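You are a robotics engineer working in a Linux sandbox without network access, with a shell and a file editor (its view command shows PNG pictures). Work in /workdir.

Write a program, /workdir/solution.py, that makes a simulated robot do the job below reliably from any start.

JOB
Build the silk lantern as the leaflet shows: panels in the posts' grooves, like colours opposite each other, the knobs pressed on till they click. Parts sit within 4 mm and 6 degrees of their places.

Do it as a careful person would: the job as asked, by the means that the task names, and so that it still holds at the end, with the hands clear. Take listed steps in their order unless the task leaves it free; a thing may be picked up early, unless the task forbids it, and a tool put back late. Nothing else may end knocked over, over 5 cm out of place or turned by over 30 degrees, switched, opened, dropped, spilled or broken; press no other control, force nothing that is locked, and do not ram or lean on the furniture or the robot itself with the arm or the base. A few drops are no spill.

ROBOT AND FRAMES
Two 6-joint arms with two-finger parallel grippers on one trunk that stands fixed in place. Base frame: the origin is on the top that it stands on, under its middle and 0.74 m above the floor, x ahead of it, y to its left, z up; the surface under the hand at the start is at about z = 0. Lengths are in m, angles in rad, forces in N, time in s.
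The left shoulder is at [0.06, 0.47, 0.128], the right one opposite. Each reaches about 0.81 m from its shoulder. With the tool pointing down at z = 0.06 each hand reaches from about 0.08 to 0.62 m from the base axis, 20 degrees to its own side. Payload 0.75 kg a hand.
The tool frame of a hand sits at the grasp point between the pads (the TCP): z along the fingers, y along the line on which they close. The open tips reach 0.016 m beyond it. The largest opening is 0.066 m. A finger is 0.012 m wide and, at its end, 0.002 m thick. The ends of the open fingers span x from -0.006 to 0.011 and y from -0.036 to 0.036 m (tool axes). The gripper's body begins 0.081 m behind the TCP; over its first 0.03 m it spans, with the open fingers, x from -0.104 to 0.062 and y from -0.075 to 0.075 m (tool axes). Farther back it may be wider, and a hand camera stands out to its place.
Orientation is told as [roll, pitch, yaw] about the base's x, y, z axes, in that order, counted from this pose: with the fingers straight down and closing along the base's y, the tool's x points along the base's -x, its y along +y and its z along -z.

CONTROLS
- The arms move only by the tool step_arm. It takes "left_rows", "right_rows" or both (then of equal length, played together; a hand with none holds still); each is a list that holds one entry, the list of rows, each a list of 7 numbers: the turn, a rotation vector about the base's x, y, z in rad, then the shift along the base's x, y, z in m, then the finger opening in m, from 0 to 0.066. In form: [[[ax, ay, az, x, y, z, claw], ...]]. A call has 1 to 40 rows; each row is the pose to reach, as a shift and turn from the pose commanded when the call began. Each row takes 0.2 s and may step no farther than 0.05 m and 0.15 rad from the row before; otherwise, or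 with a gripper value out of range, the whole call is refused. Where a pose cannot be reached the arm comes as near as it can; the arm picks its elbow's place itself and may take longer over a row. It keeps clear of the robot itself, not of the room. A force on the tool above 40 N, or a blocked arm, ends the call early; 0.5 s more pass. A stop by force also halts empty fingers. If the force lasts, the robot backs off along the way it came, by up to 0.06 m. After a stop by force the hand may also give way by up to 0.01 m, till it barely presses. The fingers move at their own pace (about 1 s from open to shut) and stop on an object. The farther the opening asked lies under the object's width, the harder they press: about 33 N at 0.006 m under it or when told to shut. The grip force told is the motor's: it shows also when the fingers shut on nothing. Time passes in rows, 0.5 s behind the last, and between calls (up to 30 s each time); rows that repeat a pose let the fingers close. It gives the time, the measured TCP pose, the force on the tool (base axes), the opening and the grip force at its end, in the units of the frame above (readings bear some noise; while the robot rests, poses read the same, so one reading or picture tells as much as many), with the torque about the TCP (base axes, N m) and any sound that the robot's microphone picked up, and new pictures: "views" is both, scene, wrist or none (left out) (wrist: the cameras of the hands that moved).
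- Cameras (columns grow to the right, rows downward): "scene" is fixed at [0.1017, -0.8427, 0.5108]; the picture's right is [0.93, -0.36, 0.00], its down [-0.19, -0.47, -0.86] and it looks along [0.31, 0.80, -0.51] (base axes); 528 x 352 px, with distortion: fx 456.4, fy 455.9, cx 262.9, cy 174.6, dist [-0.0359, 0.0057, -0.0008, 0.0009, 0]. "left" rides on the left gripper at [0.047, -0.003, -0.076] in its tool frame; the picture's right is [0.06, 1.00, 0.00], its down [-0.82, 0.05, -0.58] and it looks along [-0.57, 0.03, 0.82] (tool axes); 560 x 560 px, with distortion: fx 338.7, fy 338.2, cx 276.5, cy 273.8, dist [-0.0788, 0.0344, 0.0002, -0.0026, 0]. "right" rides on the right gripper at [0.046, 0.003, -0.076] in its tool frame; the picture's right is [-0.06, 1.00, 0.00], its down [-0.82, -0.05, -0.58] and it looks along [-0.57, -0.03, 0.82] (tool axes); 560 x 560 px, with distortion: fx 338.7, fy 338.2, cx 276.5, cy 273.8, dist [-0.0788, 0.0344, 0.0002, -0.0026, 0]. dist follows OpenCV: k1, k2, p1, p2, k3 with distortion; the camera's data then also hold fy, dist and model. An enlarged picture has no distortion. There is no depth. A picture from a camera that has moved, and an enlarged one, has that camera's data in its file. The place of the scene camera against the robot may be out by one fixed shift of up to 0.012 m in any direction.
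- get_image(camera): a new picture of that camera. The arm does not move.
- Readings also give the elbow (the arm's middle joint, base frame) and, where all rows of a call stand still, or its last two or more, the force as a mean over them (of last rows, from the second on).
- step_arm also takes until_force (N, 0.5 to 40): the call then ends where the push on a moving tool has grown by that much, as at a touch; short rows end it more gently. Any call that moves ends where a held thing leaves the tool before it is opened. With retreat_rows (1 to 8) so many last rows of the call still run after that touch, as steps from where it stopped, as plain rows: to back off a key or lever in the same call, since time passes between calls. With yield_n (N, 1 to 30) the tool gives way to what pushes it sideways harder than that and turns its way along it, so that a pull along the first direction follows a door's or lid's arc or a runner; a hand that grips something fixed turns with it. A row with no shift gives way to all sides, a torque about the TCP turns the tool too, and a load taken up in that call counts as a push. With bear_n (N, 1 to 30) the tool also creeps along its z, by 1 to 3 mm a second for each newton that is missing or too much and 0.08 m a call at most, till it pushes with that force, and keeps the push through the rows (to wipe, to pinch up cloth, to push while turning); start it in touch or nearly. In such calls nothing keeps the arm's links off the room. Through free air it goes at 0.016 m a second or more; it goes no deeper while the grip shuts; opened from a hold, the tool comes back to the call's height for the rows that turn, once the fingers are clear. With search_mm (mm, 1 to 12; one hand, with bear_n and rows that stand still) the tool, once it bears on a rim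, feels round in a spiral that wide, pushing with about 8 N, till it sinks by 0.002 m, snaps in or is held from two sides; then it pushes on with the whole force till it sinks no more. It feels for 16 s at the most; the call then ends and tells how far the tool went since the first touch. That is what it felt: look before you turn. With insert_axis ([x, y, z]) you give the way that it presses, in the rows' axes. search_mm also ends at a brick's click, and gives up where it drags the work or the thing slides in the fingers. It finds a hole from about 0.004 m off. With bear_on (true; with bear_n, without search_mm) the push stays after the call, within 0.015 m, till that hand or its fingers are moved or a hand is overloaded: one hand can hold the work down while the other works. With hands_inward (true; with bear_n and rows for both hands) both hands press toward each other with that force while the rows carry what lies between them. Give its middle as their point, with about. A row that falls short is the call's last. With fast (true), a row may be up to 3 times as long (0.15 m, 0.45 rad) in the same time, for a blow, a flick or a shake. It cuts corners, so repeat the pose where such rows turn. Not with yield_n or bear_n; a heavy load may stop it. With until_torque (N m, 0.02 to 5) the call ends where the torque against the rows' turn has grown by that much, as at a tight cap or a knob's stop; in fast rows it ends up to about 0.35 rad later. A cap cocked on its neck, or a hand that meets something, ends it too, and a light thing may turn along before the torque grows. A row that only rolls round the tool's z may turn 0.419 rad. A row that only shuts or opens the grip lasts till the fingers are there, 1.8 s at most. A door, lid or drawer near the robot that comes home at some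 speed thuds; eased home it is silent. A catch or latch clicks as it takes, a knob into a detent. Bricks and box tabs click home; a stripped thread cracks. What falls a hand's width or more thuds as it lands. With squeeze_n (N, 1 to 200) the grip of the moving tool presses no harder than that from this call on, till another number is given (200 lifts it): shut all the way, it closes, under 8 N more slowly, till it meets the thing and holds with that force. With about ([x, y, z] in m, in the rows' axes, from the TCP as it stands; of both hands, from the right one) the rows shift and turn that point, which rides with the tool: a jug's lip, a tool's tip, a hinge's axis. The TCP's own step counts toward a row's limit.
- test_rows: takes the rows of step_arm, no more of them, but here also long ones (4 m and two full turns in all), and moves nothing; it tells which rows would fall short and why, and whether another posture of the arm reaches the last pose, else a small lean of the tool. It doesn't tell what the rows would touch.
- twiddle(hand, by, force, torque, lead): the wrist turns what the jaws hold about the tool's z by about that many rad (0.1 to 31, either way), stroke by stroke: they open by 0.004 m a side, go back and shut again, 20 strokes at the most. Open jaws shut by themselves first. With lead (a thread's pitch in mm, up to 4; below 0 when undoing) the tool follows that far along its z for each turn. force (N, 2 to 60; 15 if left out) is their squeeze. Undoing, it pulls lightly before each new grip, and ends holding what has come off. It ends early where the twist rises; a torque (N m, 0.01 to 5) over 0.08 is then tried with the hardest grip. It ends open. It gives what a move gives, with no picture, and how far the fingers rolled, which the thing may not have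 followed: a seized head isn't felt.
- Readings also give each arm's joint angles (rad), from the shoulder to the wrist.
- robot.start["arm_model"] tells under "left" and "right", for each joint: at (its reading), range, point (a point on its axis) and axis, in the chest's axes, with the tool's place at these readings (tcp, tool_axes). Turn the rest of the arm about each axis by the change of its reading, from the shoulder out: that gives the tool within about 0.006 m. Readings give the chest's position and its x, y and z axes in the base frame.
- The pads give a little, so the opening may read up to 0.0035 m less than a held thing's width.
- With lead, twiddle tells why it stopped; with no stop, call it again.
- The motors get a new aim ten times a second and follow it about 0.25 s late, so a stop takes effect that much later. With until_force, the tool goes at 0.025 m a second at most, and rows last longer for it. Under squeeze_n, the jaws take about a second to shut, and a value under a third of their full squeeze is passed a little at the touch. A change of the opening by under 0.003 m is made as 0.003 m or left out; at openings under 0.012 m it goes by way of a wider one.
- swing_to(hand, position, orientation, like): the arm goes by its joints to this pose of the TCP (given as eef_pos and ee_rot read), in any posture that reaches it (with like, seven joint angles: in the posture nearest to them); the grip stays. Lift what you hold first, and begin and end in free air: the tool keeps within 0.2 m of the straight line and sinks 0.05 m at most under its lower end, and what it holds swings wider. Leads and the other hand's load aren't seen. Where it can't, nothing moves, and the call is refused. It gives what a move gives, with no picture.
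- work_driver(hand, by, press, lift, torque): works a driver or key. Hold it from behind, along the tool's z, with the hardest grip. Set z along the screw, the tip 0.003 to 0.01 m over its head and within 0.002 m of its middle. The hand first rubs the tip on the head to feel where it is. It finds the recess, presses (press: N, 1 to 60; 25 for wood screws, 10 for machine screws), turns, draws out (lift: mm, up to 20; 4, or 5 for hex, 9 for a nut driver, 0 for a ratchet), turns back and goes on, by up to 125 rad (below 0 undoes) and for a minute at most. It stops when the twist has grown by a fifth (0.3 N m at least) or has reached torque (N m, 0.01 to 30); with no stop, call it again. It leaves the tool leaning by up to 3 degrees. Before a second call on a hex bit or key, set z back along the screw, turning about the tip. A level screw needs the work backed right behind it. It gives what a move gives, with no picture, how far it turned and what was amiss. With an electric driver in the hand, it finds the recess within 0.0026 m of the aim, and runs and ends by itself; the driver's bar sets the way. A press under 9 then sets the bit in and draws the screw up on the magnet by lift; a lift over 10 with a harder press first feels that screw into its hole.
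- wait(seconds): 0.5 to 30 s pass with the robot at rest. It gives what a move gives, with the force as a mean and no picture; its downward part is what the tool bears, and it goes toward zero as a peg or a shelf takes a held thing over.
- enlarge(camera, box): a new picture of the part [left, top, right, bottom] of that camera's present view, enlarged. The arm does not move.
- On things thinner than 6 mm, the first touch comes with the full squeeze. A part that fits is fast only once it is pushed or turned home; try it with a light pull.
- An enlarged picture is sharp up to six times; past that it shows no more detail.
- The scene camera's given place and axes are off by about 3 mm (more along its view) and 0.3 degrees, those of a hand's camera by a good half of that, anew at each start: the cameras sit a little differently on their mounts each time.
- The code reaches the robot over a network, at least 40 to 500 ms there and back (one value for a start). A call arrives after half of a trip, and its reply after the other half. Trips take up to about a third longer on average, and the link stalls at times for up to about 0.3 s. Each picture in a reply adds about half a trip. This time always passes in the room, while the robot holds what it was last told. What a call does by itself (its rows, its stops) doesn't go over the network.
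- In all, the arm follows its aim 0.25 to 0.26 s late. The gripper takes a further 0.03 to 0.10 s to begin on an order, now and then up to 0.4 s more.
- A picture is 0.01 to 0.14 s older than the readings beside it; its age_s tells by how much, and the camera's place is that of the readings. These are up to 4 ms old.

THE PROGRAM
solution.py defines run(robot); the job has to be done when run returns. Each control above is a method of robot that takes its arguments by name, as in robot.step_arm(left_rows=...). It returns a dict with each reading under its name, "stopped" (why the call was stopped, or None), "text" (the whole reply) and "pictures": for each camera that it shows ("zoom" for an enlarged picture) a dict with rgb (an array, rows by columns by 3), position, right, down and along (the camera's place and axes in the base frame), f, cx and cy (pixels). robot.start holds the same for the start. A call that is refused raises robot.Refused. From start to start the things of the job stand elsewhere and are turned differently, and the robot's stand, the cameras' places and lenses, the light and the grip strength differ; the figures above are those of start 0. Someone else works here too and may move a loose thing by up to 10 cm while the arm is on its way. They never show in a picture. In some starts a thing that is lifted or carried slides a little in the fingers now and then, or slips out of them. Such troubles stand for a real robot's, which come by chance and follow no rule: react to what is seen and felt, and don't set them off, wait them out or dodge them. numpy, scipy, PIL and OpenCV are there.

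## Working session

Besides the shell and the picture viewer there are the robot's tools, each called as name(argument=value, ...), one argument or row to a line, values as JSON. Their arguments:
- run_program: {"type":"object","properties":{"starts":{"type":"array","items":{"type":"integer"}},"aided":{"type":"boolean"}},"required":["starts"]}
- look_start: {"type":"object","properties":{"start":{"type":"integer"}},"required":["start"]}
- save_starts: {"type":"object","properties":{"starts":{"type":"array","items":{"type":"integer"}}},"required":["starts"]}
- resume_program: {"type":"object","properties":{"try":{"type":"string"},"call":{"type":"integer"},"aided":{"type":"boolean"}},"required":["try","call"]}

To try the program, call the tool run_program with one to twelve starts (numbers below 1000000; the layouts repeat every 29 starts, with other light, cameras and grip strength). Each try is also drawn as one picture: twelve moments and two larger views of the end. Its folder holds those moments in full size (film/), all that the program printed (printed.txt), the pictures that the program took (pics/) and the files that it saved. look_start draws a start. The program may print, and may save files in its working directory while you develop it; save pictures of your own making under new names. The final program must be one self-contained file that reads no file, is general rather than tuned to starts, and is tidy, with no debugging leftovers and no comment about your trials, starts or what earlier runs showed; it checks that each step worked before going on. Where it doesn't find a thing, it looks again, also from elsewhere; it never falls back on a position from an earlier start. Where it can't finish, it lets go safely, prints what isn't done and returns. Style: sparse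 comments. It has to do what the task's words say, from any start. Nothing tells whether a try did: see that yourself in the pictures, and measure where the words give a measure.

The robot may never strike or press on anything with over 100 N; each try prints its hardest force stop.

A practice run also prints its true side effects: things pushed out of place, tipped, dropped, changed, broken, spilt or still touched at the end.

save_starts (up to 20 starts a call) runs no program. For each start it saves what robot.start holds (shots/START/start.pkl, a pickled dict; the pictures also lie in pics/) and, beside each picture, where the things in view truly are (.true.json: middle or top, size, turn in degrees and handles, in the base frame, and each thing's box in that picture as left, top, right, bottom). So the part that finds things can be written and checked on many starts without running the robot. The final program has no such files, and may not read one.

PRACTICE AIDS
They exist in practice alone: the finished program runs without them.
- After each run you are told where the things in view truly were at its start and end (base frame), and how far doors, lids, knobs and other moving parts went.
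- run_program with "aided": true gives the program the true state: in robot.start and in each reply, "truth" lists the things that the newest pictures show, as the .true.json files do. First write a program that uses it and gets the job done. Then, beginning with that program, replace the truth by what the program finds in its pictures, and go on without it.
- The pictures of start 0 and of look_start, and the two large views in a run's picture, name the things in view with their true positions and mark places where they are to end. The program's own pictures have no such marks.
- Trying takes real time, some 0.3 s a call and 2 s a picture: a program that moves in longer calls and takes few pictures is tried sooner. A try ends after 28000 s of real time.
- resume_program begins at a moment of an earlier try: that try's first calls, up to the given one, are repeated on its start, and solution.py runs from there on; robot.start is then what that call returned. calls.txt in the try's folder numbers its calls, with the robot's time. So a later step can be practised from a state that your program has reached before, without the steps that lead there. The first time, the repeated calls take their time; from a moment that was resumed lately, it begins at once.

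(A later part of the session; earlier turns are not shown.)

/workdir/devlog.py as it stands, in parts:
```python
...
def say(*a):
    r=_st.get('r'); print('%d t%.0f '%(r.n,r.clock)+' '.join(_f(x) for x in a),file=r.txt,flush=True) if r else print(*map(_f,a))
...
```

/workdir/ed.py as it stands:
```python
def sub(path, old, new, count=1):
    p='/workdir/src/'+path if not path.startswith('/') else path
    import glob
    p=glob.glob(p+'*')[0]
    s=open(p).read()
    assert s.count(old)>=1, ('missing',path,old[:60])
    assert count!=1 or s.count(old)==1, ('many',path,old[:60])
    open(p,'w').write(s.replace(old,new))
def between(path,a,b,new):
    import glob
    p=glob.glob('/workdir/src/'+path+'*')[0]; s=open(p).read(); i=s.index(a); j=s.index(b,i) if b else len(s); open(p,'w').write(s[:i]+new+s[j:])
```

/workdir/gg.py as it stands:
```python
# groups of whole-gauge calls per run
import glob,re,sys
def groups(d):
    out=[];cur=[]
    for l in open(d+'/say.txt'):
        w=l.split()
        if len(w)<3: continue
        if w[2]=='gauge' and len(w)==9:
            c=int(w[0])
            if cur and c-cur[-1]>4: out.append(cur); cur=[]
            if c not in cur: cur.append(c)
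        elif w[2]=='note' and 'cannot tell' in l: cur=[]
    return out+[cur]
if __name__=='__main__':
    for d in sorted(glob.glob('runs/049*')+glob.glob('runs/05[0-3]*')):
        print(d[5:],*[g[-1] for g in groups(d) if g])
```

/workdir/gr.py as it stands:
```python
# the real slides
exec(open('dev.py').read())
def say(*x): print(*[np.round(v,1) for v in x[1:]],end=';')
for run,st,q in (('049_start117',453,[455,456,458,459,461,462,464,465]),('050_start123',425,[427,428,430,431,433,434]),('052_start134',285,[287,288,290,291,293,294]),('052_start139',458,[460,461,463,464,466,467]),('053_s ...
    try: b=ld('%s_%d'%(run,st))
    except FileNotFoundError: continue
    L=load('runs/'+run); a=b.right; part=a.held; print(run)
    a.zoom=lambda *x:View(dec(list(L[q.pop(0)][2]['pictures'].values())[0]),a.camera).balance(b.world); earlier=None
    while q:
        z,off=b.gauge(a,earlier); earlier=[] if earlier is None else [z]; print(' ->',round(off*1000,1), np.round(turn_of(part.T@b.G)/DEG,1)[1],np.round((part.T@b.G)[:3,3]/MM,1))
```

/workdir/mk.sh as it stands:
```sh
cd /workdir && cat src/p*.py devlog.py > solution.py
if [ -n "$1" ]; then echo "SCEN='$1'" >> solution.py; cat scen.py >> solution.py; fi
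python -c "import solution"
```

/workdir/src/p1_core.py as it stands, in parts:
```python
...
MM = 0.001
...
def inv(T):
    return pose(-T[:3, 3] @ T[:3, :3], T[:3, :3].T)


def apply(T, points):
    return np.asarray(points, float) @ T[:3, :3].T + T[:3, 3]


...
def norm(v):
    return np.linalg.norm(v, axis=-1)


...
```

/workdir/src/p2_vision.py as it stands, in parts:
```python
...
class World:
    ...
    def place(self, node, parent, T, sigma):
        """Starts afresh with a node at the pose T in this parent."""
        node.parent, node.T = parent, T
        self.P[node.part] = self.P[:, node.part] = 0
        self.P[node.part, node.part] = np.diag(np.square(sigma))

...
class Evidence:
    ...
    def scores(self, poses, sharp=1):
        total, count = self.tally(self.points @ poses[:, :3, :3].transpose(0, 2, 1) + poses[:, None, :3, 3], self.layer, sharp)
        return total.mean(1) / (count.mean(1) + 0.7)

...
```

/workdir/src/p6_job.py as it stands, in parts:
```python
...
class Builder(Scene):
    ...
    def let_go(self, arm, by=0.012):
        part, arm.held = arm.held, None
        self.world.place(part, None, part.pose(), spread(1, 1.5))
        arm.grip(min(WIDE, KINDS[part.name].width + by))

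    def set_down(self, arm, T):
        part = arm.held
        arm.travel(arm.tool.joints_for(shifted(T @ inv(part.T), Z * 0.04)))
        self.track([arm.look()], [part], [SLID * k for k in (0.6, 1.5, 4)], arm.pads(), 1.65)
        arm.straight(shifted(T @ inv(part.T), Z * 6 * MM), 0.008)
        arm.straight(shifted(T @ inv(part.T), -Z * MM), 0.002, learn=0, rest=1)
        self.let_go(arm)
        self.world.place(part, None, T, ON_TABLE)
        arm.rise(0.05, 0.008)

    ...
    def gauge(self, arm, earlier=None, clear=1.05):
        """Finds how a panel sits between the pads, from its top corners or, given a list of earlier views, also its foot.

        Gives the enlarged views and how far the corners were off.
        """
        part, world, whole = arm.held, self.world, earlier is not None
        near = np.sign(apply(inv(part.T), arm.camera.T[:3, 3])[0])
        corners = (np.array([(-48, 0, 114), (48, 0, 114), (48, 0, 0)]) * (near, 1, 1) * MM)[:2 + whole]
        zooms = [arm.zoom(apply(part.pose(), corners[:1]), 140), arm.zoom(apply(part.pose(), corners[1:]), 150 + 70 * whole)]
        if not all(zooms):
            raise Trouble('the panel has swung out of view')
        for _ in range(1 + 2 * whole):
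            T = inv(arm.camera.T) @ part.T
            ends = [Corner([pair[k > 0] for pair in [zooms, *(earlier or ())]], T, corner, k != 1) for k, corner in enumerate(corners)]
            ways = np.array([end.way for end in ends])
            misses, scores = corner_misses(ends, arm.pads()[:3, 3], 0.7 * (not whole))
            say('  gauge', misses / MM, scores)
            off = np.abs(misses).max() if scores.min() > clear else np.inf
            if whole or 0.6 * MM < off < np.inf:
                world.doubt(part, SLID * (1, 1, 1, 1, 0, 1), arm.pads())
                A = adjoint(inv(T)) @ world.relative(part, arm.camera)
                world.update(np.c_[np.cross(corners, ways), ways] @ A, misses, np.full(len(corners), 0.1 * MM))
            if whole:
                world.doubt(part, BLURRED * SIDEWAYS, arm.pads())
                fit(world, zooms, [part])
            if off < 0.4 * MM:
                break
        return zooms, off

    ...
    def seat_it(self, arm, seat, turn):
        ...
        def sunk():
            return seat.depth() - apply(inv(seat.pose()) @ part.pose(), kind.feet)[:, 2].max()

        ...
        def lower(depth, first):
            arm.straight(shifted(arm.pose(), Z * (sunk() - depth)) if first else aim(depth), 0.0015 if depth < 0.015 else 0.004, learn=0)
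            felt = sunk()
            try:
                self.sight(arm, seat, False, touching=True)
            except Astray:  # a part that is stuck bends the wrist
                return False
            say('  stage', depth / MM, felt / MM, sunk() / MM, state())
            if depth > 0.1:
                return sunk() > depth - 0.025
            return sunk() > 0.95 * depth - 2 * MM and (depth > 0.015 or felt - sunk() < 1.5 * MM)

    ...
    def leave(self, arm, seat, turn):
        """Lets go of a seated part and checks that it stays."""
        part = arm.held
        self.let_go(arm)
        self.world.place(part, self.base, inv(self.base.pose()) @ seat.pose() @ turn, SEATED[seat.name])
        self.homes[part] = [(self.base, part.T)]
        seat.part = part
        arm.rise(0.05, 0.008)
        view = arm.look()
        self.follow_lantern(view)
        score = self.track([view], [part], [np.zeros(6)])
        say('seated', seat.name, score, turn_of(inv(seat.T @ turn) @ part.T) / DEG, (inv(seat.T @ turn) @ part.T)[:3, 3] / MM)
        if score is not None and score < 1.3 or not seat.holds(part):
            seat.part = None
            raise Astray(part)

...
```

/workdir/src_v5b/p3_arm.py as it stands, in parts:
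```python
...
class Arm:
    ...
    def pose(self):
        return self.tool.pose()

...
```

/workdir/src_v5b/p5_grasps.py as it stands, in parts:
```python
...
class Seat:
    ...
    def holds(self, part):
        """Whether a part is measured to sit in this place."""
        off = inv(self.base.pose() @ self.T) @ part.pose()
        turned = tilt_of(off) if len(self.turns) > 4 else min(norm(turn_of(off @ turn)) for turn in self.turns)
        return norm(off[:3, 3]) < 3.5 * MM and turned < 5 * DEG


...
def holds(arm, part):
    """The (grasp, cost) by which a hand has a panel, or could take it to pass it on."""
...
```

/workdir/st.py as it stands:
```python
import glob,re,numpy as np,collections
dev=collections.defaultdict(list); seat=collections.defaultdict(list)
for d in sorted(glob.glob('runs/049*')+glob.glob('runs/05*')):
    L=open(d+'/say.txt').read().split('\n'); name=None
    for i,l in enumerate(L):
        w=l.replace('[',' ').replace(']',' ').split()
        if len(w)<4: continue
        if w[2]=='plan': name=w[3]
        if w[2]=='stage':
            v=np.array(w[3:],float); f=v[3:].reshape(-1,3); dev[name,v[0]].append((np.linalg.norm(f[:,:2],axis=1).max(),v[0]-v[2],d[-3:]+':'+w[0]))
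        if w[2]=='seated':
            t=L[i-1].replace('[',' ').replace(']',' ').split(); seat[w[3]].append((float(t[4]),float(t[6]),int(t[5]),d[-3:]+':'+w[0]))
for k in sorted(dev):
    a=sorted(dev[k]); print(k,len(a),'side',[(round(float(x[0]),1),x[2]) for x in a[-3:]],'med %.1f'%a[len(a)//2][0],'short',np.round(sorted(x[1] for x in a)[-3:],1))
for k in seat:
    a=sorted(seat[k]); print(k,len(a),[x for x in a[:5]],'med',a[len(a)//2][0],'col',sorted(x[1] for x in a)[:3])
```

```bash
cd /workdir; cp -r src src_v6j; export OMP_NUM_THREADS=1; python gr.py 2>&1 | cut -c1-220; mv src src_tmp; cp -r src_v5b src; python gr.py 2>&1 | cut -c1-220; rm -rf src; mv src_tmp src
```

```text
049_start117
[-3.8 -0.2] [2.1 1. ]; -> inf -0.1 [-0.3  0.   0.1]
[-3.8 -0.1  9.6] [2.  1.  0.8];[0.4 0.1 0. ] [2.  1.  0.9];[0. 0. 0.] [2.  1.  0.9]; -> inf 4.3 [ 0.8  0.3 -1.9]
[ 0.  -0.2  0. ] [2.  1.  0.9];[ 0.  -0.1  0. ] [2.  1.  0.9];[ 0.  -0.1  0. ] [2.  1.  0.9]; -> inf 4.4 [ 0.7  0.3 -1.9]
[ 0.  -0.2  0. ] [2.2 1.  1.2];[0. 0. 0.] [2.2 1.  1.2];[0. 0. 0.] [2.2 1.  1.2]; -> inf 4.5 [ 0.5  0.3 -1.8]
050_start123
[-1.1  0.2] [2.1 1. ]; -> inf -0.0 [-0.4  0.  -1.6]
[-1.1  1.1  8.5] [2.1 1.3 1. ];[ 0.1 -0.2 -0.1] [2.1 1.3 1.1]; -> 0.2 3.1 [ 2.3  0.3 -6.1]
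[0. 0. 0.] [2.  1.3 1.1]; -> 0.0 3.1 [ 2.4  0.4 -6.1]
052_start134
[ 4.9 -9.6] [2.1 1.4]; -> 9.6 3.4 [-8.1  0.  -6.6]
[0.4 0.4 7.9] [2.3 1.3 1.4];[ 0.   0.  -0.1] [2.4 1.3 1.4]; -> 0.1 5.5 [ -4.2   0.2 -12.6]
[ 0. -0.  0.] [2.3 0.5 1.4];[ 0. -0.  0.] [2.3 0.5 1.4];[ 0. -0.  0.] [2.3 0.5 1.4]; -> inf 5.5 [ -4.3   0.2 -12.6]
052_start139
[-7.9  9. ] [2.1 1.1]; -> 9.0 -0.7 [7.  0.  2.8]
[ 0.2 -8.1 -7. ] [2.1 0.9 1.2];[ 0.  -0.6 -0.1] [2.  1.  0.8];[  0.   0. -13.] [2.1 1.  1. ]; -> inf -5.1 [-6.6 -0.3 18.2]
[ 0.5  0.1 -0.2] [2.1 0.9 1.2];[0.  0.1 0. ] [2.1 0.9 1.2];[ 0.  -0.1  0. ] [2.1 0.8 1.2]; -> inf -5.4 [-6.2 -0.3 17.7]
053_start143
[-7.9 12.6] [2.1 0.8]; -> inf -0.2 [ 0.9  0.  -3.3]
[ -7.9  12.6 -14. ] [2.1 0.7 0.5];[ 2.6  4.4 -7.5] [2.  0.8 0.5];[ 0.2  0.4 -0.1] [2.  0.8 0.5]; -> inf -18.0 [11.5 -0.3 18.2]
[0.  0.1 3.3] [2.  0.7 0.5];[ 0.1 -0.1  0.2] [1.9 0.7 0.5];[ 0.  -0.1  0.1] [2.  0.7 0.5]; -> inf -16.2 [11.7 -0.2 16.4]
[0.  0.1 0.4] [2.  0.8 0.5];[ 0.  0. -0.] [2.  0.8 0.5];[ 0.  0. -0.] [2.  0.9 0.5]; -> inf -16.0 [11.8  0.2 16.1]
049_start117
[-3.8 -0.2] [2. 1.]; -> inf -0.1 [-0.3  0.   0.1]
[-3.8  9.   9.6] [2.1 1.3 0.8];[ 0.2 -0.5 -0.1] [1.9 1.4 0.9];[0. 0. 0.] [1.9 1.4 0.9]; -> inf 0.1 [ 9.   0.4 -2. ]
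[ 0.  -0.1  0.1] [1.9 1.4 0.9];[0. 0. 0.] [1.9 1.4 0.9];[0. 0. 0.] [1.8 1.4 0.9]; -> inf 0.1 [ 9.   0.4 -2. ]
[0. 0. 0.] [2.  1.3 1.2]; -> 0.0 0.1 [ 9.   0.4 -1.9]
050_start123
[-1.1  0.2] [1.9 1.3]; -> 1.1 0.6 [-0.2  0.  -1.2]
[0.  0.  7.1] [1.9 1.3 1. ];[ 0.1  0.8 -0.1] [2.1 1.4 1.1];[ 0.  -0.1  0. ] [2.1 1.4 1.1]; -> 0.1 3.1 [ 2.3  0.3 -6.1]
[0. 0. 0.] [2.1 1.3 1.1]; -> 0.0 3.1 [ 2.4  0.4 -6.1]
052_start134
[ 4.9 -9.6] [1.5 1.2]; -> 9.6 3.4 [-8.1  0.  -6.6]
[0.4 0.4 7.9] [2.3 1.4 1.4];[ 0.   0.  -0.1] [2.4 1.4 1.4]; -> 0.1 5.5 [ -4.2   0.2 -12.6]
[0. 0. 0.] [2.3 0.9 1.4];[0. 0. 0.] [2.3 0.9 1.4];[0. 0. 0.] [2.3 0.9 1.4]; -> inf 5.5 [ -4.3   0.2 -12.6]
052_start139
[-7.9  9. ] [2.1 1.2]; -> 9.0 -0.7 [7.  0.  2.8]
[ 0.2  0.5 -7. ] [2.1 1.3 1.2];[0.1 0.  0. ] [1.8 1.3 0.8];[0. 0. 0.] [1.8 1.3 0.8]; -> inf -4.2 [6.4 0.1 7.3]
[0.1 0.  0. ] [1.9 1.3 0.8];[0. 0. 0.] [1.8 1.3 0.8];[0.1 0.  0. ] [1.9 1.3 0.8]; -> inf -4.2 [6.4 0.1 7.3]
053_start143
[-7.9  6.2] [1.7 0.9]; -> inf -0.2 [ 0.9  0.  -3.3]
[-7.9 -8.9  0.4] [1.7 0.9 0.8];[-0.2 -1.2  1. ] [1.7 1.  0.7];[0. 0. 0.] [1.6 1.  0.6]; -> inf 6.2 [-11.4  -0.1   6.5]
[0.  0.  0.1] [1.6 1.  0.7];[0. 0. 0.] [1.7 1.  0.6];[0.1 0.1 0. ] [1.7 1.  0.6]; -> inf 6.2 [-11.4  -0.    6.5]
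[0. 0. 0.] [1.7 1.  1. ];[0. 0. 0.] [1.7 1.  1.1];[0. 0. 0.] [1.7 1.  1.1]; -> inf 6.2 [-11.4  -0.    6.6]
```

```bash
cd /workdir; rm -rf src; cp -r src_v5b src; cat > /tmp/gs.py <<'E'
import glob,re,numpy as np
from gg import groups
rows=[]
for d in sorted(glob.glob('runs/049*')+glob.glob('runs/05[0-3]*')):
    L={}
    for l in open(d+'/say.txt'):
        w=l.replace('[',' ').replace(']',' ').split()
        if len(w)==9 and w[2]=='gauge': L[int(w[0])]=[float(x) for x in w[3:]]
    for g in groups(d):
        if g: rows.append((d[-3:],g[-1],len(g),*L[g[-1]]))
rows.sort(key=lambda r:r[6]+r[7])
for r in rows[:14]: print(r)
a=np.array([r[6:] for r in rows]); print(np.percentile(a,[0,2,5,25,50],axis=0))
E
PYTHONPATH=. python /tmp/gs.py; python st.py 2>&1 | tail -30 | cut -c1-200
```

```text
('121', 423, 2, 0.0, 0.06, 0.0, 1.06, 1.26, 1.28)
('117', 465, 3, 0.12, 0.0, -0.19, 1.21, 1.15, 1.18)
('132', 379, 2, 0.0, 0.06, 0.0, 1.32, 1.33, 1.67)
('143', 398, 3, 0.0, 0.0, 0.0, 1.69, 0.99, 1.05)
('123', 363, 2, 0.12, -0.06, 0.06, 1.46, 1.24, 1.08)
('121', 457, 2, 0.0, -0.06, 0.0, 1.43, 1.3, 1.29)
('143', 244, 2, -0.06, 0.12, 0.0, 1.35, 1.38, 1.45)
('121', 274, 2, -0.12, 0.12, 0.0, 1.39, 1.39, 1.38)
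('121', 528, 2, 0.06, 0.12, 0.0, 1.55, 1.31, 1.51)
('135', 261, 2, 0.12, 0.0, 0.0, 1.57, 1.32, 1.51)
('136', 478, 2, 0.0, 0.0, 0.0, 1.77, 1.15, 1.48)
('130', 259, 2, -0.06, 0.06, 0.0, 1.57, 1.36, 1.52)
('142', 367, 2, 0.06, 0.0, 0.12, 1.71, 1.23, 1.66)
('163', 376, 2, 0.06, 0.0, 0.0, 1.6, 1.34, 1.08)
[[1.06   0.99   1.05  ]
 [1.3326 1.15   1.08  ]
 [1.4645 1.22   1.1325]
 [1.7825 1.26   1.35  ]
 [1.945  1.31   1.49  ]]
('candle', np.float64(6.0)) 30 side [(1.5, '138:54'), (1.5, '122:58'), (1.5, '134:56')] med 1.0 short [0.9 1.5 1.6]
('candle', np.float64(10.0)) 30 side [(1.1, '133:63'), (1.2, '125:57'), (1.5, '132:58')] med 0.8 short [1.  1.1 1.2]
('candle', np.float64(15.0)) 30 side [(1.3, '124:62'), (1.3, '132:60'), (1.5, '130:61')] med 0.6 short [1.  1.  1.1]
('candle', np.float64(22.0)) 30 side [(1.2, '117:63'), (1.2, '125:61'), (1.3, '132:62')] med 0.5 short [1.1 1.5 1.6]
('frame', np.float64(10.0)) 27 side [(1.7, '127:543'), (2.0, '119:570'), (2.2, '144:510')] med 0.9 short [1.  1.5 1.8]
('frame', np.float64(14.0)) 27 side [(1.5, '133:572'), (1.7, '119:572'), (2.2, '129:566')] med 0.7 short [1.2 1.2 1.7]
('frame', np.float64(22.0)) 27 side [(1.9, '141:534'), (2.3, '132:527'), (2.8, '163:523')] med 1.1 short [1.5 1.8 1.9]
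('knob', np.float64(6.5)) 110 side [(1.9, '123:675'), (2.1, '143:599'), (2.2, '121:646')] med 0.7 short [1.9 2.7 2.8]
('panel', np.float64(4.2)) 122 side [(1.8, '135:283'), (3.3, '139:299'), (9.7, '135:251')] med 0.9 short [2.5 4.2 6.1]
('panel', np.float64(8.2)) 119 side [(1.9, '136:509'), (2.1, '136:432'), (2.1, '124:299')] med 0.7 short [1.9 2.  2.6]
('panel', np.float64(15.0)) 118 side [(2.1, '117:273'), (2.2, '120:329'), (2.2, '128:422')] med 0.8 short [1.5 1.8 2.2]
('panel', np.float64(28.0)) 94 side [(2.3, '144:406'), (2.4, '132:338'), (5.9, '143:433')] med 1.0 short [2.2 2.6 2.7]
('panel', np.float64(50.0)) 23 side [(1.9, '121:486'), (1.9, '117:350'), (1.9, '116:253')] med 1.1 short [0.9 1.1 1.2]
('panel', np.float64(55.0)) 94 side [(2.1, '132:497'), (2.4, '144:408'), (18.7, '143:435')] med 0.9 short [1.5 1.9 2.8]
('panel', np.float64(115.0)) 117 side [(2.7, '137:404'), (3.1, '132:342'), (27.9, '143:437')] med 1.2 short [ 2.2  6.7 22.6]
('post', np.float64(5.5)) 142 side [(3.2, '117:121'), (3.4, '136:116'), (5.4, '128:178')] med 0.8 short [5.6 5.8 6. ]
('post', np.float64(9.5)) 121 side [(1.5, '130:159'), (1.5, '119:184'), (1.5, '128:192')] med 0.6 short [1.3 1.4 1.6]
('post', np.float64(15.0)) 121 side [(1.4, '144:90'), (2.2, '119:186'), (2.3, '128:194')] med 0.5 short [2.2 2.6 3.6]
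('post', np.float64(22.0)) 120 side [(1.5, '128:196'), (1.6, '121:236'), (2.6, '116:167')] med 0.5 short [1.6 1.6 2.2]
candle 30 [(0.98, 0.93, 117, '132:65'), (0.98, 0.94, 123, '126:69'), (0.98, 0.95, 122, '139:75'), (0.98, 0.95, 123, '135:68'), (0.98, 0.96, 118, '130:66')] med 0.99 col [0.91, 0.92, 0.92]
post 120 [(0.61, 0.98, 84, '117:141'), (0.64, 0.98, 81, '134:153'), (0.69, 0.97, 80, '125:166'), (0.73, 0.95, 63, '135:116'), (0.73, 0.97, 83, '144:126')] med 0.91 col [0.83, 0.84, 0.84]
panel 117 [(0.46, 0.96, 67, '143:440'), (0.86, 0.73, 72, '119:472'), (0.87, 0.85, 71, '128:506'), (0.87, 1.0, 70, '134:258'), (0.89, 0.99, 74, '131:268')] med 0.99 col [0.73, 0.75, 0.76]
frame 27 [(0.7, 0.99, 375, '140:515'), (0.7, 0.99, 388, '144:517'), (0.7, 1.0, 381, '116:497'), (0.84, 0.98, 372, '119:577'), (0.85, 0.91, 376, '129:571')] med 0.94 col [0.61, 0.64, 0.67]
knob 108 [(0.93, 0.89, 42, '140:544'), (0.93, 0.89, 46, '129:661'), (0.93, 0.93, 58, '140:671'), (0.94, 0.83, 47, '118:650'), (0.94, 0.85, 50, '127:688')] med 0.98 col [0.78, 0.79, 0.8]
```

```bash
cd /workdir; cat > /tmp/e.py <<'E'
from ed import *
sub('p6',"if scores.min() > clear else np.inf","if scores[:2].min() > 1.05 and scores[-1] > clear else np.inf")
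sub('p6',"""            if depth > 0.1:
                return sunk() > depth - 0.025
""","""            if norm((apply(inv(seat.pose() @ turn) @ part.pose(), kind.feet) - kind.feet)[:, :2]).max() > 4.5 * MM:
                return False
            if depth > 0.1:
                return sunk() > depth - 0.012
""")
sub('p6',"""        part = arm.held
        self.let_go(arm)
        self.world.place(part, self.base, inv""","""        part, heard = arm.held, len(arm.sounds)
        self.let_go(arm)
        self.world.place(part, self.base, inv""")
sub('p6',"if score is not None and score < 1.3 or not seat.holds(part):","if score is not None and score < 1.48 or 'thud' in arm.sounds[heard:] or not seat.holds(part):")
E
PYTHONPATH=. python /tmp/e.py; grep -n "sounds" src/p3_arm.py; grep -h "seated" runs/049*/say.txt runs/05[0-3]*/say.txt | awk '{print $4,$5}' | sort -k2 -n | head -12; cat src/p3_arm.py
```

```text
57:        self.claw, self.held, self.sounds = WIDE, None, ''
62:        self.sounds += reply.get('heard') or ''
panel 1.42
frame 1.54
frame 1.58
panel 1.58
post 1.58
post 1.62
frame 1.63
post 1.66
post 1.68
frame 1.69
frame 1.69
panel 1.69


# ---------------------------------------------------------------- the arms

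WIDE = 0.066
FAR = 0.05


def read_pose(reply, side):
    return pose(reply[side + '_eef_pos'], Rotation.from_euler('xyz', reply[side + '_ee_rot']).as_matrix() @ TOOL_DOWN)


def picture_pose(picture):
    U, _, V = np.linalg.svd(np.array([picture['right'], picture['down'], picture['along']], float).T)
    return pose(picture['position'], U @ V)


def gap_table(shape, poses, others):
    """The distance, up to FAR, from a shape at each of these poses to each of the other (shape, pose) pairs."""
    table = np.full((len(poses), len(others)), FAR)
    for gap, (other, T) in zip(table.T, others):
        rel = inv(T) @ poses
        R, p = rel[:, :3, :3], rel[:, :3, 3]
        near = other.distance(R @ shape.middle + p) < shape.radius + FAR
        near[near] = shape.distance(((other.middle - p[near])[:, None] @ R[near])[:, 0]) < other.radius + FAR if near.any() else []
        if near.any():
            R, p = R[near], p[near, None]
            gap[near] = np.minimum(other.distance(shape.cloud @ R.transpose(0, 2, 1) + p).min(1),
                                   shape.distance((other.cloud - p) @ R).min(1)).clip(max=FAR)
    return table


def gaps(shape, poses, others):
    return gap_table(shape, poses, others).min(1, initial=FAR)


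class Arm:
    """Moves one arm by joint angles, leading each joint by as much as weight and friction hold it back."""

    STICK = np.array([2.8, 6.9, 4.8, 3.6, 3.5, 2.8]) * 1e-3
    DROOP = np.array([0, 20.0, 7.5, 8.5, 7.0, 0]) * 1e-3

    def __init__(self, robot, world, side):
        self.robot, self.world, self.side = robot, world, side
        self.chain = Chain(robot.start, side)
        self.command, self.in_step = read_pose(robot.start, side), False
        self.q = self.chain.solve(self.command)
        stand = Node(world, 'stand', None, pose(), spread(0.3, 2.5))
        self.tool = ToolNode(world, side, stand, self.chain, self.q)
        mount = inv(self.command) @ picture_pose(robot.start['pictures'][side])
        self.camera = Node(world, 'camera', self.tool, mount, spread(0.2, (1.8, 1.8, 3)))
        self.camera.table = []
        self.fingers = [Node(world, 'finger', self.tool, pose(), shape=finger_shape(s)) for s in (-1, 1)]
        self.palm = Node(world, 'palm', self.tool, pose(), shape=palm_shape())
        self.links = [Node(world, 'link', None, pose(), shape=plain_shape((-42, -45, -45), (42, 45, 300), BLACK)) for _ in 'ab']
        self.learned, self.way = np.zeros((2, 6)), np.zeros(6)
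        self.claw, self.held, self.sounds = WIDE, None, ''
        self.note(robot.start)

    def note(self, reply):
        self.reply = reply
        self.sounds += reply.get('heard') or ''
        q = self.chain.solve(read_pose(reply, self.side))
        self.world.joints_moved(self.tool, q)
        self.stand_at(q, reply[self.side + '_opening'])

    def stand_at(self, q, opening):
        self.q = self.tool.q = q
        self.opening = opening
        for sign, finger in zip((-1, 1), self.fingers):
            finger.T = pose(Y * sign * (opening + 1.5 * MM * (self.claw == 0)) / 2)
        for link, T in zip(self.links, self.link_poses(q)):
            link.T = T

    @contextlib.contextmanager
    def imagine(self, q, opening):
        before = self.q, self.opening
        self.stand_at(q, opening)
        try:
            yield
        finally:
            self.stand_at(*before)

    def link_poses(self, q):
        _, axes, points = self.chain.links(q)
        along = unit(points[2:4] - points[1:3])
        return [pose(p, np.c_[np.cross(axes[1], z), axes[1], z]) for p, z in zip(points[1:3], along)]

    def pose(self):
        return self.tool.pose()

    def force(self):
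        return np.array(self.reply[self.side + '_ft_force'])

    def pads(self):
        """The middle of the pads, as a pose in the held part."""
        return inv(self.held.T) @ pose(Z * 6 * MM)

    def lead(self, q, way):
        droop = np.r_[0, self.tool.loads(q), 0] * self.DROOP
        learned = self.learned.mean(0) + way * (self.learned[1] - self.learned[0]) / 2
        return way * (self.STICK + 0.32 * np.abs(droop)) - droop + learned

    def resume(self):
        """Sets the commanded pose anew, since it is unknown at the start and after a stop."""
        T = self.chain.forward(self.q + self.lead(self.q, 0))
        angles = Rotation.from_matrix(T[:3, :3] @ TOOL_DOWN.T).as_euler('xyz')
        try:
            self.note(self.robot.swing_to(hand=self.side, position=T[:3, 3].tolist(), orientation=angles.tolist(),
                                          like=list(self.reply[self.side + '_joint angles'])))
        except self.robot.Refused:
            return
        self.command, self.in_step = T, not self.reply['stopped']

    def send(self, commands, **options):
        """Plays commanded joint angles, a row each. False if the call was stopped."""
        commands = self.spaced(commands)
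        for first in range(0, len(commands), 40):
            poses = [self.chain.forward(q) for q in commands[first:first + 40]]
            back = self.command[:3, :3].T
            rows = [np.r_[turn_of(T[:3, :3] @ back), T[:3, 3] - self.command[:3, 3], self.claw].tolist() for T in poses]
            self.note(self.robot.step_arm(**{self.side + '_rows': [rows]}, **options))
            self.command = poses[-1]
            cut_short = self.reply['stopped'] or 'out of reach' in self.reply['text']
            if cut_short:
                self.command, self.in_step = read_pose(self.reply, self.side), False
            self.check_grip()
            if cut_short:
                return False
        return True

    def check_grip(self):
        if self.held and (self.reply['stopped'] or self.reply[self.side + '_grip_force'] < 6):
            self.note(self.robot.wait(seconds=1.5))
        if self.held and self.opening < 1.5 * MM:
            part, self.held = self.held, None
            fall = apply(part.pose(), part.shape.cloud)[:, 2].min()
            self.world.place(part, None, shifted(part.pose(), -Z * fall), np.zeros(6))
            raise Astray(part, 'slipped out of the hand')

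    def spaced(self, commands):
        """Adds rows wherever one would step too far."""
        out, last = [], self.chain.solve(self.command)
        for q in commands:
            A, B = self.chain.forward(last), self.chain.forward(q)
            count = max(norm(B[:3, 3] - A[:3, 3]) / 0.042, norm(turn_of(inv(A) @ B)) / 0.13, np.abs(q - last).max() / 0.13, 1)
            out += list(np.linspace(last, q, int(np.ceil(count)) + 1)[1:])
            last = q
        return out

    def follow(self, path, step=0.03, learn=0.5, rest=0, **options):
        """Goes through the joint angles of path in rows of at most step (m), easing in and out."""
        if not self.in_step:
            self.resume()
        points = [self.q]
        for q in path:
            A, B = self.chain.forward(points[-1]), self.chain.forward(q)
            count = max(norm(B[:3, 3] - A[:3, 3]) / step, norm(q - points[-1]) / min(0.11, 8 * step), 1)
            leg = np.linspace(points[-1], q, int(np.ceil(count)) + 1)
            if step > 0.012 and np.abs(leg[1] - leg[0]).max() > 0.02 and len(path) < 8:
                leg = np.r_[leg[:1], [0.6 * leg[0] + 0.4 * leg[1]], leg[1:-1], q + np.outer((0.45, 0.15, 0), leg[-2] - q)]
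            points += list(leg[1:])
        way, commands = self.way, []
        for before, q in zip(points, points[1:]):
            way = np.clip(way + (q - before) / 0.8e-3, -1, 1)
            commands.append(q + self.lead(q, way))
        self.way = way
        arrived = self.send(commands + commands[-1:] * rest, **options)
        if arrived and self.in_step:
            miss = learn * np.clip(points[-1] - self.q, -0.012, 0.012) * np.abs(way)
            self.learned = np.clip(self.learned + miss * np.where(np.array([way < 0, way > 0]), 1, 0.3), -0.02, 0.02)
        return arrived

    def grip(self, claw, squeeze=200):
        if not self.in_step:
            self.resume()
        self.claw = claw
        self.note(self.robot.step_arm(**{self.side + '_rows': [[[0, 0, 0, 0, 0, 0, claw]] * 2]}, squeeze_n=squeeze))

    def straight(self, T, step=0.012, **options):
        """Moves the tool along a straight line, as far as it reaches."""
        A = self.pose()
        for share in (1, 0.8, 0.6, 0.4, 0.2):
            path = self.line(A, blend(A, T, share), -0.03)
            if path is not None:
                return self.follow(path[1:], step, **options) and share == 1
        return False

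    def rise(self, height, step=0.012):
        return self.straight(shifted(self.pose(), Z * height), step, learn=0)

    def glide(self, poses):
        """Goes through poses just above the table in short moves, keeping to their height."""
        lift = 0
        for A, B in zip(poses, poses[1:]):
            for share in np.linspace(0, 1, int(norm((A - B)[:3, 3]) / 0.012) + 2)[1:]:
                T = blend(A, B, share)
                arrived = self.straight(shifted(T, Z * lift), 0.005, learn=0.3)
                lift += 0.7 * MM * (not arrived or self.force()[2] > 10) - 0.5 * np.clip((self.pose() - T)[2, 3], -2 * MM, 2 * MM)
                say('  glide', (self.pose() - T)[:3, 3] / MM, lift / MM, self.force())

    def settle(self, T, points, within, tries=8, above=Z):
        """Comes down on the pose T until these points of the tool are near their places, seen from above.

        Each joint arrives the way that it will go on. It sticks and jumps, so this takes a few tries.
        """
        for count in range(tries):
            q = self.tool.joints_for(T)
            if self.chain.room(q) < -0.03:
                raise Trouble('a place is out of reach of the %s arm' % self.side)
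            down = q - self.tool.joints_for(shifted(T, above * 4 * MM))
            back = q - np.sign(down) * np.maximum(np.abs(down), 0.005)
            self.follow([back, back, q], step=0.0015, learn=0.6 if count == 0 else 0.3)
            miss = norm(np.cross(apply(self.pose(), points) - apply(T, points), above)).max()
            if miss < within * (1 + 0.12 * count):
                break
        return miss

    def look(self):
        self.view = View(self.robot.get_image(camera=self.side)['pictures'][self.side], self.camera).balance(self.world)
        return self.view

    def zoom(self, points, least=110):
        """An enlarged picture round these points, or None if they are out of view."""
        seen = apply(inv(self.camera.pose()), points)
        pixels = self.view.pixels(seen)
        pixels = pixels[self.view.inside(pixels, 0) & (seen[:, 2] > 0)]
        if not len(pixels):
            return None
        size = np.clip(np.ptp(pixels, axis=0).max() + 30, least, self.view.size.min())
        corner = np.clip((pixels.min(0) + pixels.max(0) - size) / 2, 0, self.view.size - size)
        box = [int(v) for v in (*corner, *(corner + size))]
        view = View(self.robot.enlarge(camera=self.side, box=box)['pictures']['zoom'], self.camera)
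        return view.balance(self.world)

    # ------------------------------------------------------------ free paths

    def hand(self, T, opening):
        """The (shape, pose) of the fingers and the palm, with the tool at T."""
        return [(f.shape, T @ pose(Y * sign * opening / 2)) for f, sign in zip(self.fingers, (-1, 1))] + [(self.palm.shape, T)]

    def clearances(self, qs, ignore=(), opening=None, load=None, floor=0.0):
        """How far each piece of the arm is from each thing, at each of these joint angles. load is (body, its pose in the tool)."""
        if load is None and self.held and self.held not in ignore:
            load = self.held, self.held.T
        tools = np.array([self.tool.pose_at(q) for q in qs])
        links = np.array([self.link_poses(q) for q in qs])
        hand = self.hand(tools, max(self.opening, self.claw) if opening is None else opening)
        parts = [(*piece, extra) for piece, extra in zip(hand, (0, 0, 6 * MM))] + [(self.links[1].shape, links[:, 1], 10 * MM)]
        if load:
            parts.append((load[0].shape, tools @ load[1], 0))
        others = [(b.shape, b.pose()) for b in self.world.bodies()
                  if not (b.within(self.tool) or b in self.links or b in ignore or (load and b is load[0]))]
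        others += self.world.keep_out.values()
        tables = []
        for shape, poses, extra in parts:
            lowest = (poses[:, 2, :3] @ shape.cloud.T).min(1) + poses[:, 2, 3]
            tables.append(np.c_[gap_table(shape, poses, others), lowest - floor] - extra)
        return np.hstack(tables)

    def clearance(self, *arguments, **options):
        return self.clearances(*arguments, **options).min(1)

    def route(self, goal, margin=0.022):
        """A joint path to the goal that keeps clear of things, and of the table where it can."""
        ends = np.array([self.q, goal])
        for floor in (0.07, 0.03, 0.0):
            if (self.clearance(ends, floor=floor) >= np.minimum(self.clearance(ends), margin)).all():
                break
        end_gaps = self.clearances(ends, floor=floor) - 1.5 * MM

        def free(a, b):
            qs = np.linspace(a, b, int(norm(a - b) / 0.035) + 2)
            away = np.maximum(norm(qs[:, None] - ends) - 0.15, 0)
            need = np.minimum((end_gaps + 0.04 * away[..., None]).min(1), margin)
            return all((self.clearances(qs[k::4], floor=floor) >= need[k::4]).all() for k in (2, 0, 1, 3) if k < len(qs))

        for extra in (0.015, 0):
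            end_gaps = np.minimum(end_gaps, end_gaps.min(1, keepdims=True) + extra)
            path = list(ends) if free(*ends) else self.detour(ends, free)
            if path:
                return (self.lowered(path, free) if self.held else path)[1:]
        raise Trouble('no free way for the %s arm' % self.side)

    def detour(self, ends, free):
        trees = [[[q]] for q in ends]
        for count in range(450):
            mine, other = trees[count % 2], trees[1 - count % 2]
            if count < 40 or RNG.random() < 0.3:
                T = self.chain.forward(mine[RNG.integers(len(mine))][-1])
                q = self.chain.solve(shifted(T, RNG.normal(size=3) * 0.03 + Z * RNG.uniform(0, 0.15)))
            else:
                q = ends[0] + RNG.random() * (ends[1] - ends[0]) + RNG.normal(size=6) * 0.4
            q = np.clip(q, self.chain.low + 0.06, self.chain.high - 0.06)
            branch = min(mine, key=lambda path: norm(path[-1] - q))
            q = branch[-1] + (q - branch[-1]) * min(1, 0.6 / (norm(q - branch[-1]) + 1e-9))
            if not free(branch[-1], q):
                continue
            mine.append(branch + [q])
            rest = min(other, key=lambda path: norm(path[-1] - q))
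            if free(q, rest[-1]):
                path = (mine[-1] + rest[::-1])[::1 if count % 2 == 0 else -1]
                short = path[:1]
                while len(path) > 1:
                    k = next(k for k in range(len(path) - 1, 0, -1) if k == 1 or free(path[0], path[k]))
                    path = path[k:]
                    short.append(path[0])
                return short
        return None

    def lowered(self, path, free):
        """Bends a path so that the load stays low and well inside the table."""
        middle = apply(self.held.T, self.held.shape.middle)

        def risk(a, b):
            points = np.array([apply(self.chain.forward(q), middle) for q in np.linspace(a, b, 6)])
            outside = norm(points[:, :2] - np.clip(points[:, :2], (0.24, -0.35), (0.42, 0.05)))
            danger = 1 + (points[:, 2] / 0.17) ** 3 + (outside / 0.07) ** 2
            return (norm(np.diff(points, axis=0)) + 0.01 * norm(a - b)) @ (danger[1:] + danger[:-1])

        for _ in range(2):
            k = np.argmax(norm(np.diff(path, axis=0)))
            if norm(path[k + 1] - path[k]) > 0.6:
                path.insert(k + 1, (path[k] + path[k + 1]) / 2)
        for k in np.tile(np.arange(1, len(path) - 1), 120):
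            a, q, b = path[k - 1:k + 2]
            new = q + RNG.random() ** 2 * (RNG.normal(size=6) * (0.1, 0.12, 0.12, 0.3, 0.2, 0.3) + ((a + b) / 2 - q) * RNG.random())
            if self.chain.room(new) > 0.05 and risk(a, new) + risk(new, b) < 0.995 * (risk(a, q) + risk(q, b)) and free(a, new) and free(new, b):
                path[k] = new
        return path

    def travel(self, goal):
        if goal is None:
            raise Trouble('a place is out of reach of the %s arm' % self.side)
        for _ in range(3):
            if self.follow(self.route(goal), learn=0.25):
                return
            self.rise(0.02)
        raise Trouble('the %s arm is held up' % self.side)

    def strain(self, T):
        """How awkward a pose is for the arm; infinite where it is out of reach."""
        true = self.chain.solve(inv(self.tool.parent.pose()) @ T)
        q = true - self.tool.T[:6]
        room = np.minimum(q - self.chain.low, self.chain.high - q)
        if room.min() < 0.035:
            return np.inf
        return np.exp(-room / (0.1, 0.1, 0.15, 0.1, 0.08, 0.15)).sum() + 0.1 * q[3] ** 2 + 0.02 * q[5] ** 2

    def line(self, A, B, margin=0.0):
        """Joint angles along a straight line of the tool, or None where it is out of reach."""
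        count = int(max(norm(B[:3, 3] - A[:3, 3]) / 0.015, norm(turn_of(inv(A) @ B)) / 0.1)) + 1
        qs = [self.tool.joints_for(blend(A, B, t), margin) for t in np.linspace(0, 1, count + 1)]
        if any(q is None for q in qs) or np.abs(np.diff(qs, axis=0)).max() > 0.5:
            return None
        return qs

    def viewpoint(self, target, distance, way, within, floor, ignore):
        """Joint angles from which the camera sees the target along about this way."""
        aim = self.camera.T[:3, :3] @ unit([0, -0.2, 1])
        out = target - self.chain.shoulder
        found = []
        for lean, side, roll, scale in RNG.uniform((-1.4, -0.5, -2.9, 0.88), (0.3, 0.5, 2.9, 1.12), (900, 4)):
            R = rot_z(np.arctan2(out[1], out[0])) @ rot_y(lean) @ rot_x(side) @ rot_z(roll) @ TOOL_DOWN
            off = np.arccos(np.clip(R @ aim @ unit(way), -1, 1))
            if off < within:
                q = self.tool.joints_for(pose(target - R @ (aim * distance * scale + self.camera.T[:3, 3]), R), 0.1)
                if q is not None:
                    found.append((2 * off + 0.35 * norm(q - self.q) + 2 * abs(scale - 1), q))
        for _, q in sorted(found, key=lambda pair: pair[0])[:60]:
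            if self.clearance([q], floor=floor)[0] > 0.03 and self.sees(q, target, ignore):
                return q
        return None

    def sees(self, q, target, ignore):
        camera = self.tool.pose_at(q) @ self.camera.T
        others = [b for b in self.world.bodies() if not (b.within(self.tool) or b in self.links or b in ignore)]
        ray = apply(inv(camera), target)
        return cast(others, camera, ray[None] / ray[2])[0][0] > ray[2] - 0.015
```

```bash
cd /workdir; ./mk.sh; cat sm.py
```

```text
# compact summary of runs: sm.py prefix...
import sys,glob,re
for pre in sys.argv[1:]:
  for d in sorted(glob.glob('runs/%s*'%pre)):
    try: L=open(d+'/say.txt').read().split('\n')
    except Exception: print(d,'no log'); continue
    out=[]; 
    for l in L:
        w=l.split()
        if len(w)<3: continue
        if w[2]=='plan': out.append(w[3][:2])
        elif w[2]=='pass': out[-1]+='H'
        elif w[2]=='settled': out[-1]+='.'
        elif w[2]=='!!' and 'snap' not in l: out.append('<%s %s>'%(w[0],' '.join(x for x in w[4:] if x!='None')[:32]))
        elif w[2]=='REFUSED': out.append('<%s refused>'%w[0])
        elif w[2]=='note': out.append('<%s %s>'%(w[0],' '.join(w[3:])[:50]))
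        elif w[2]=='cpu': out.append('%s/%s'%(w[0],w[1]))
    print(d[5:],' '.join(out))
```

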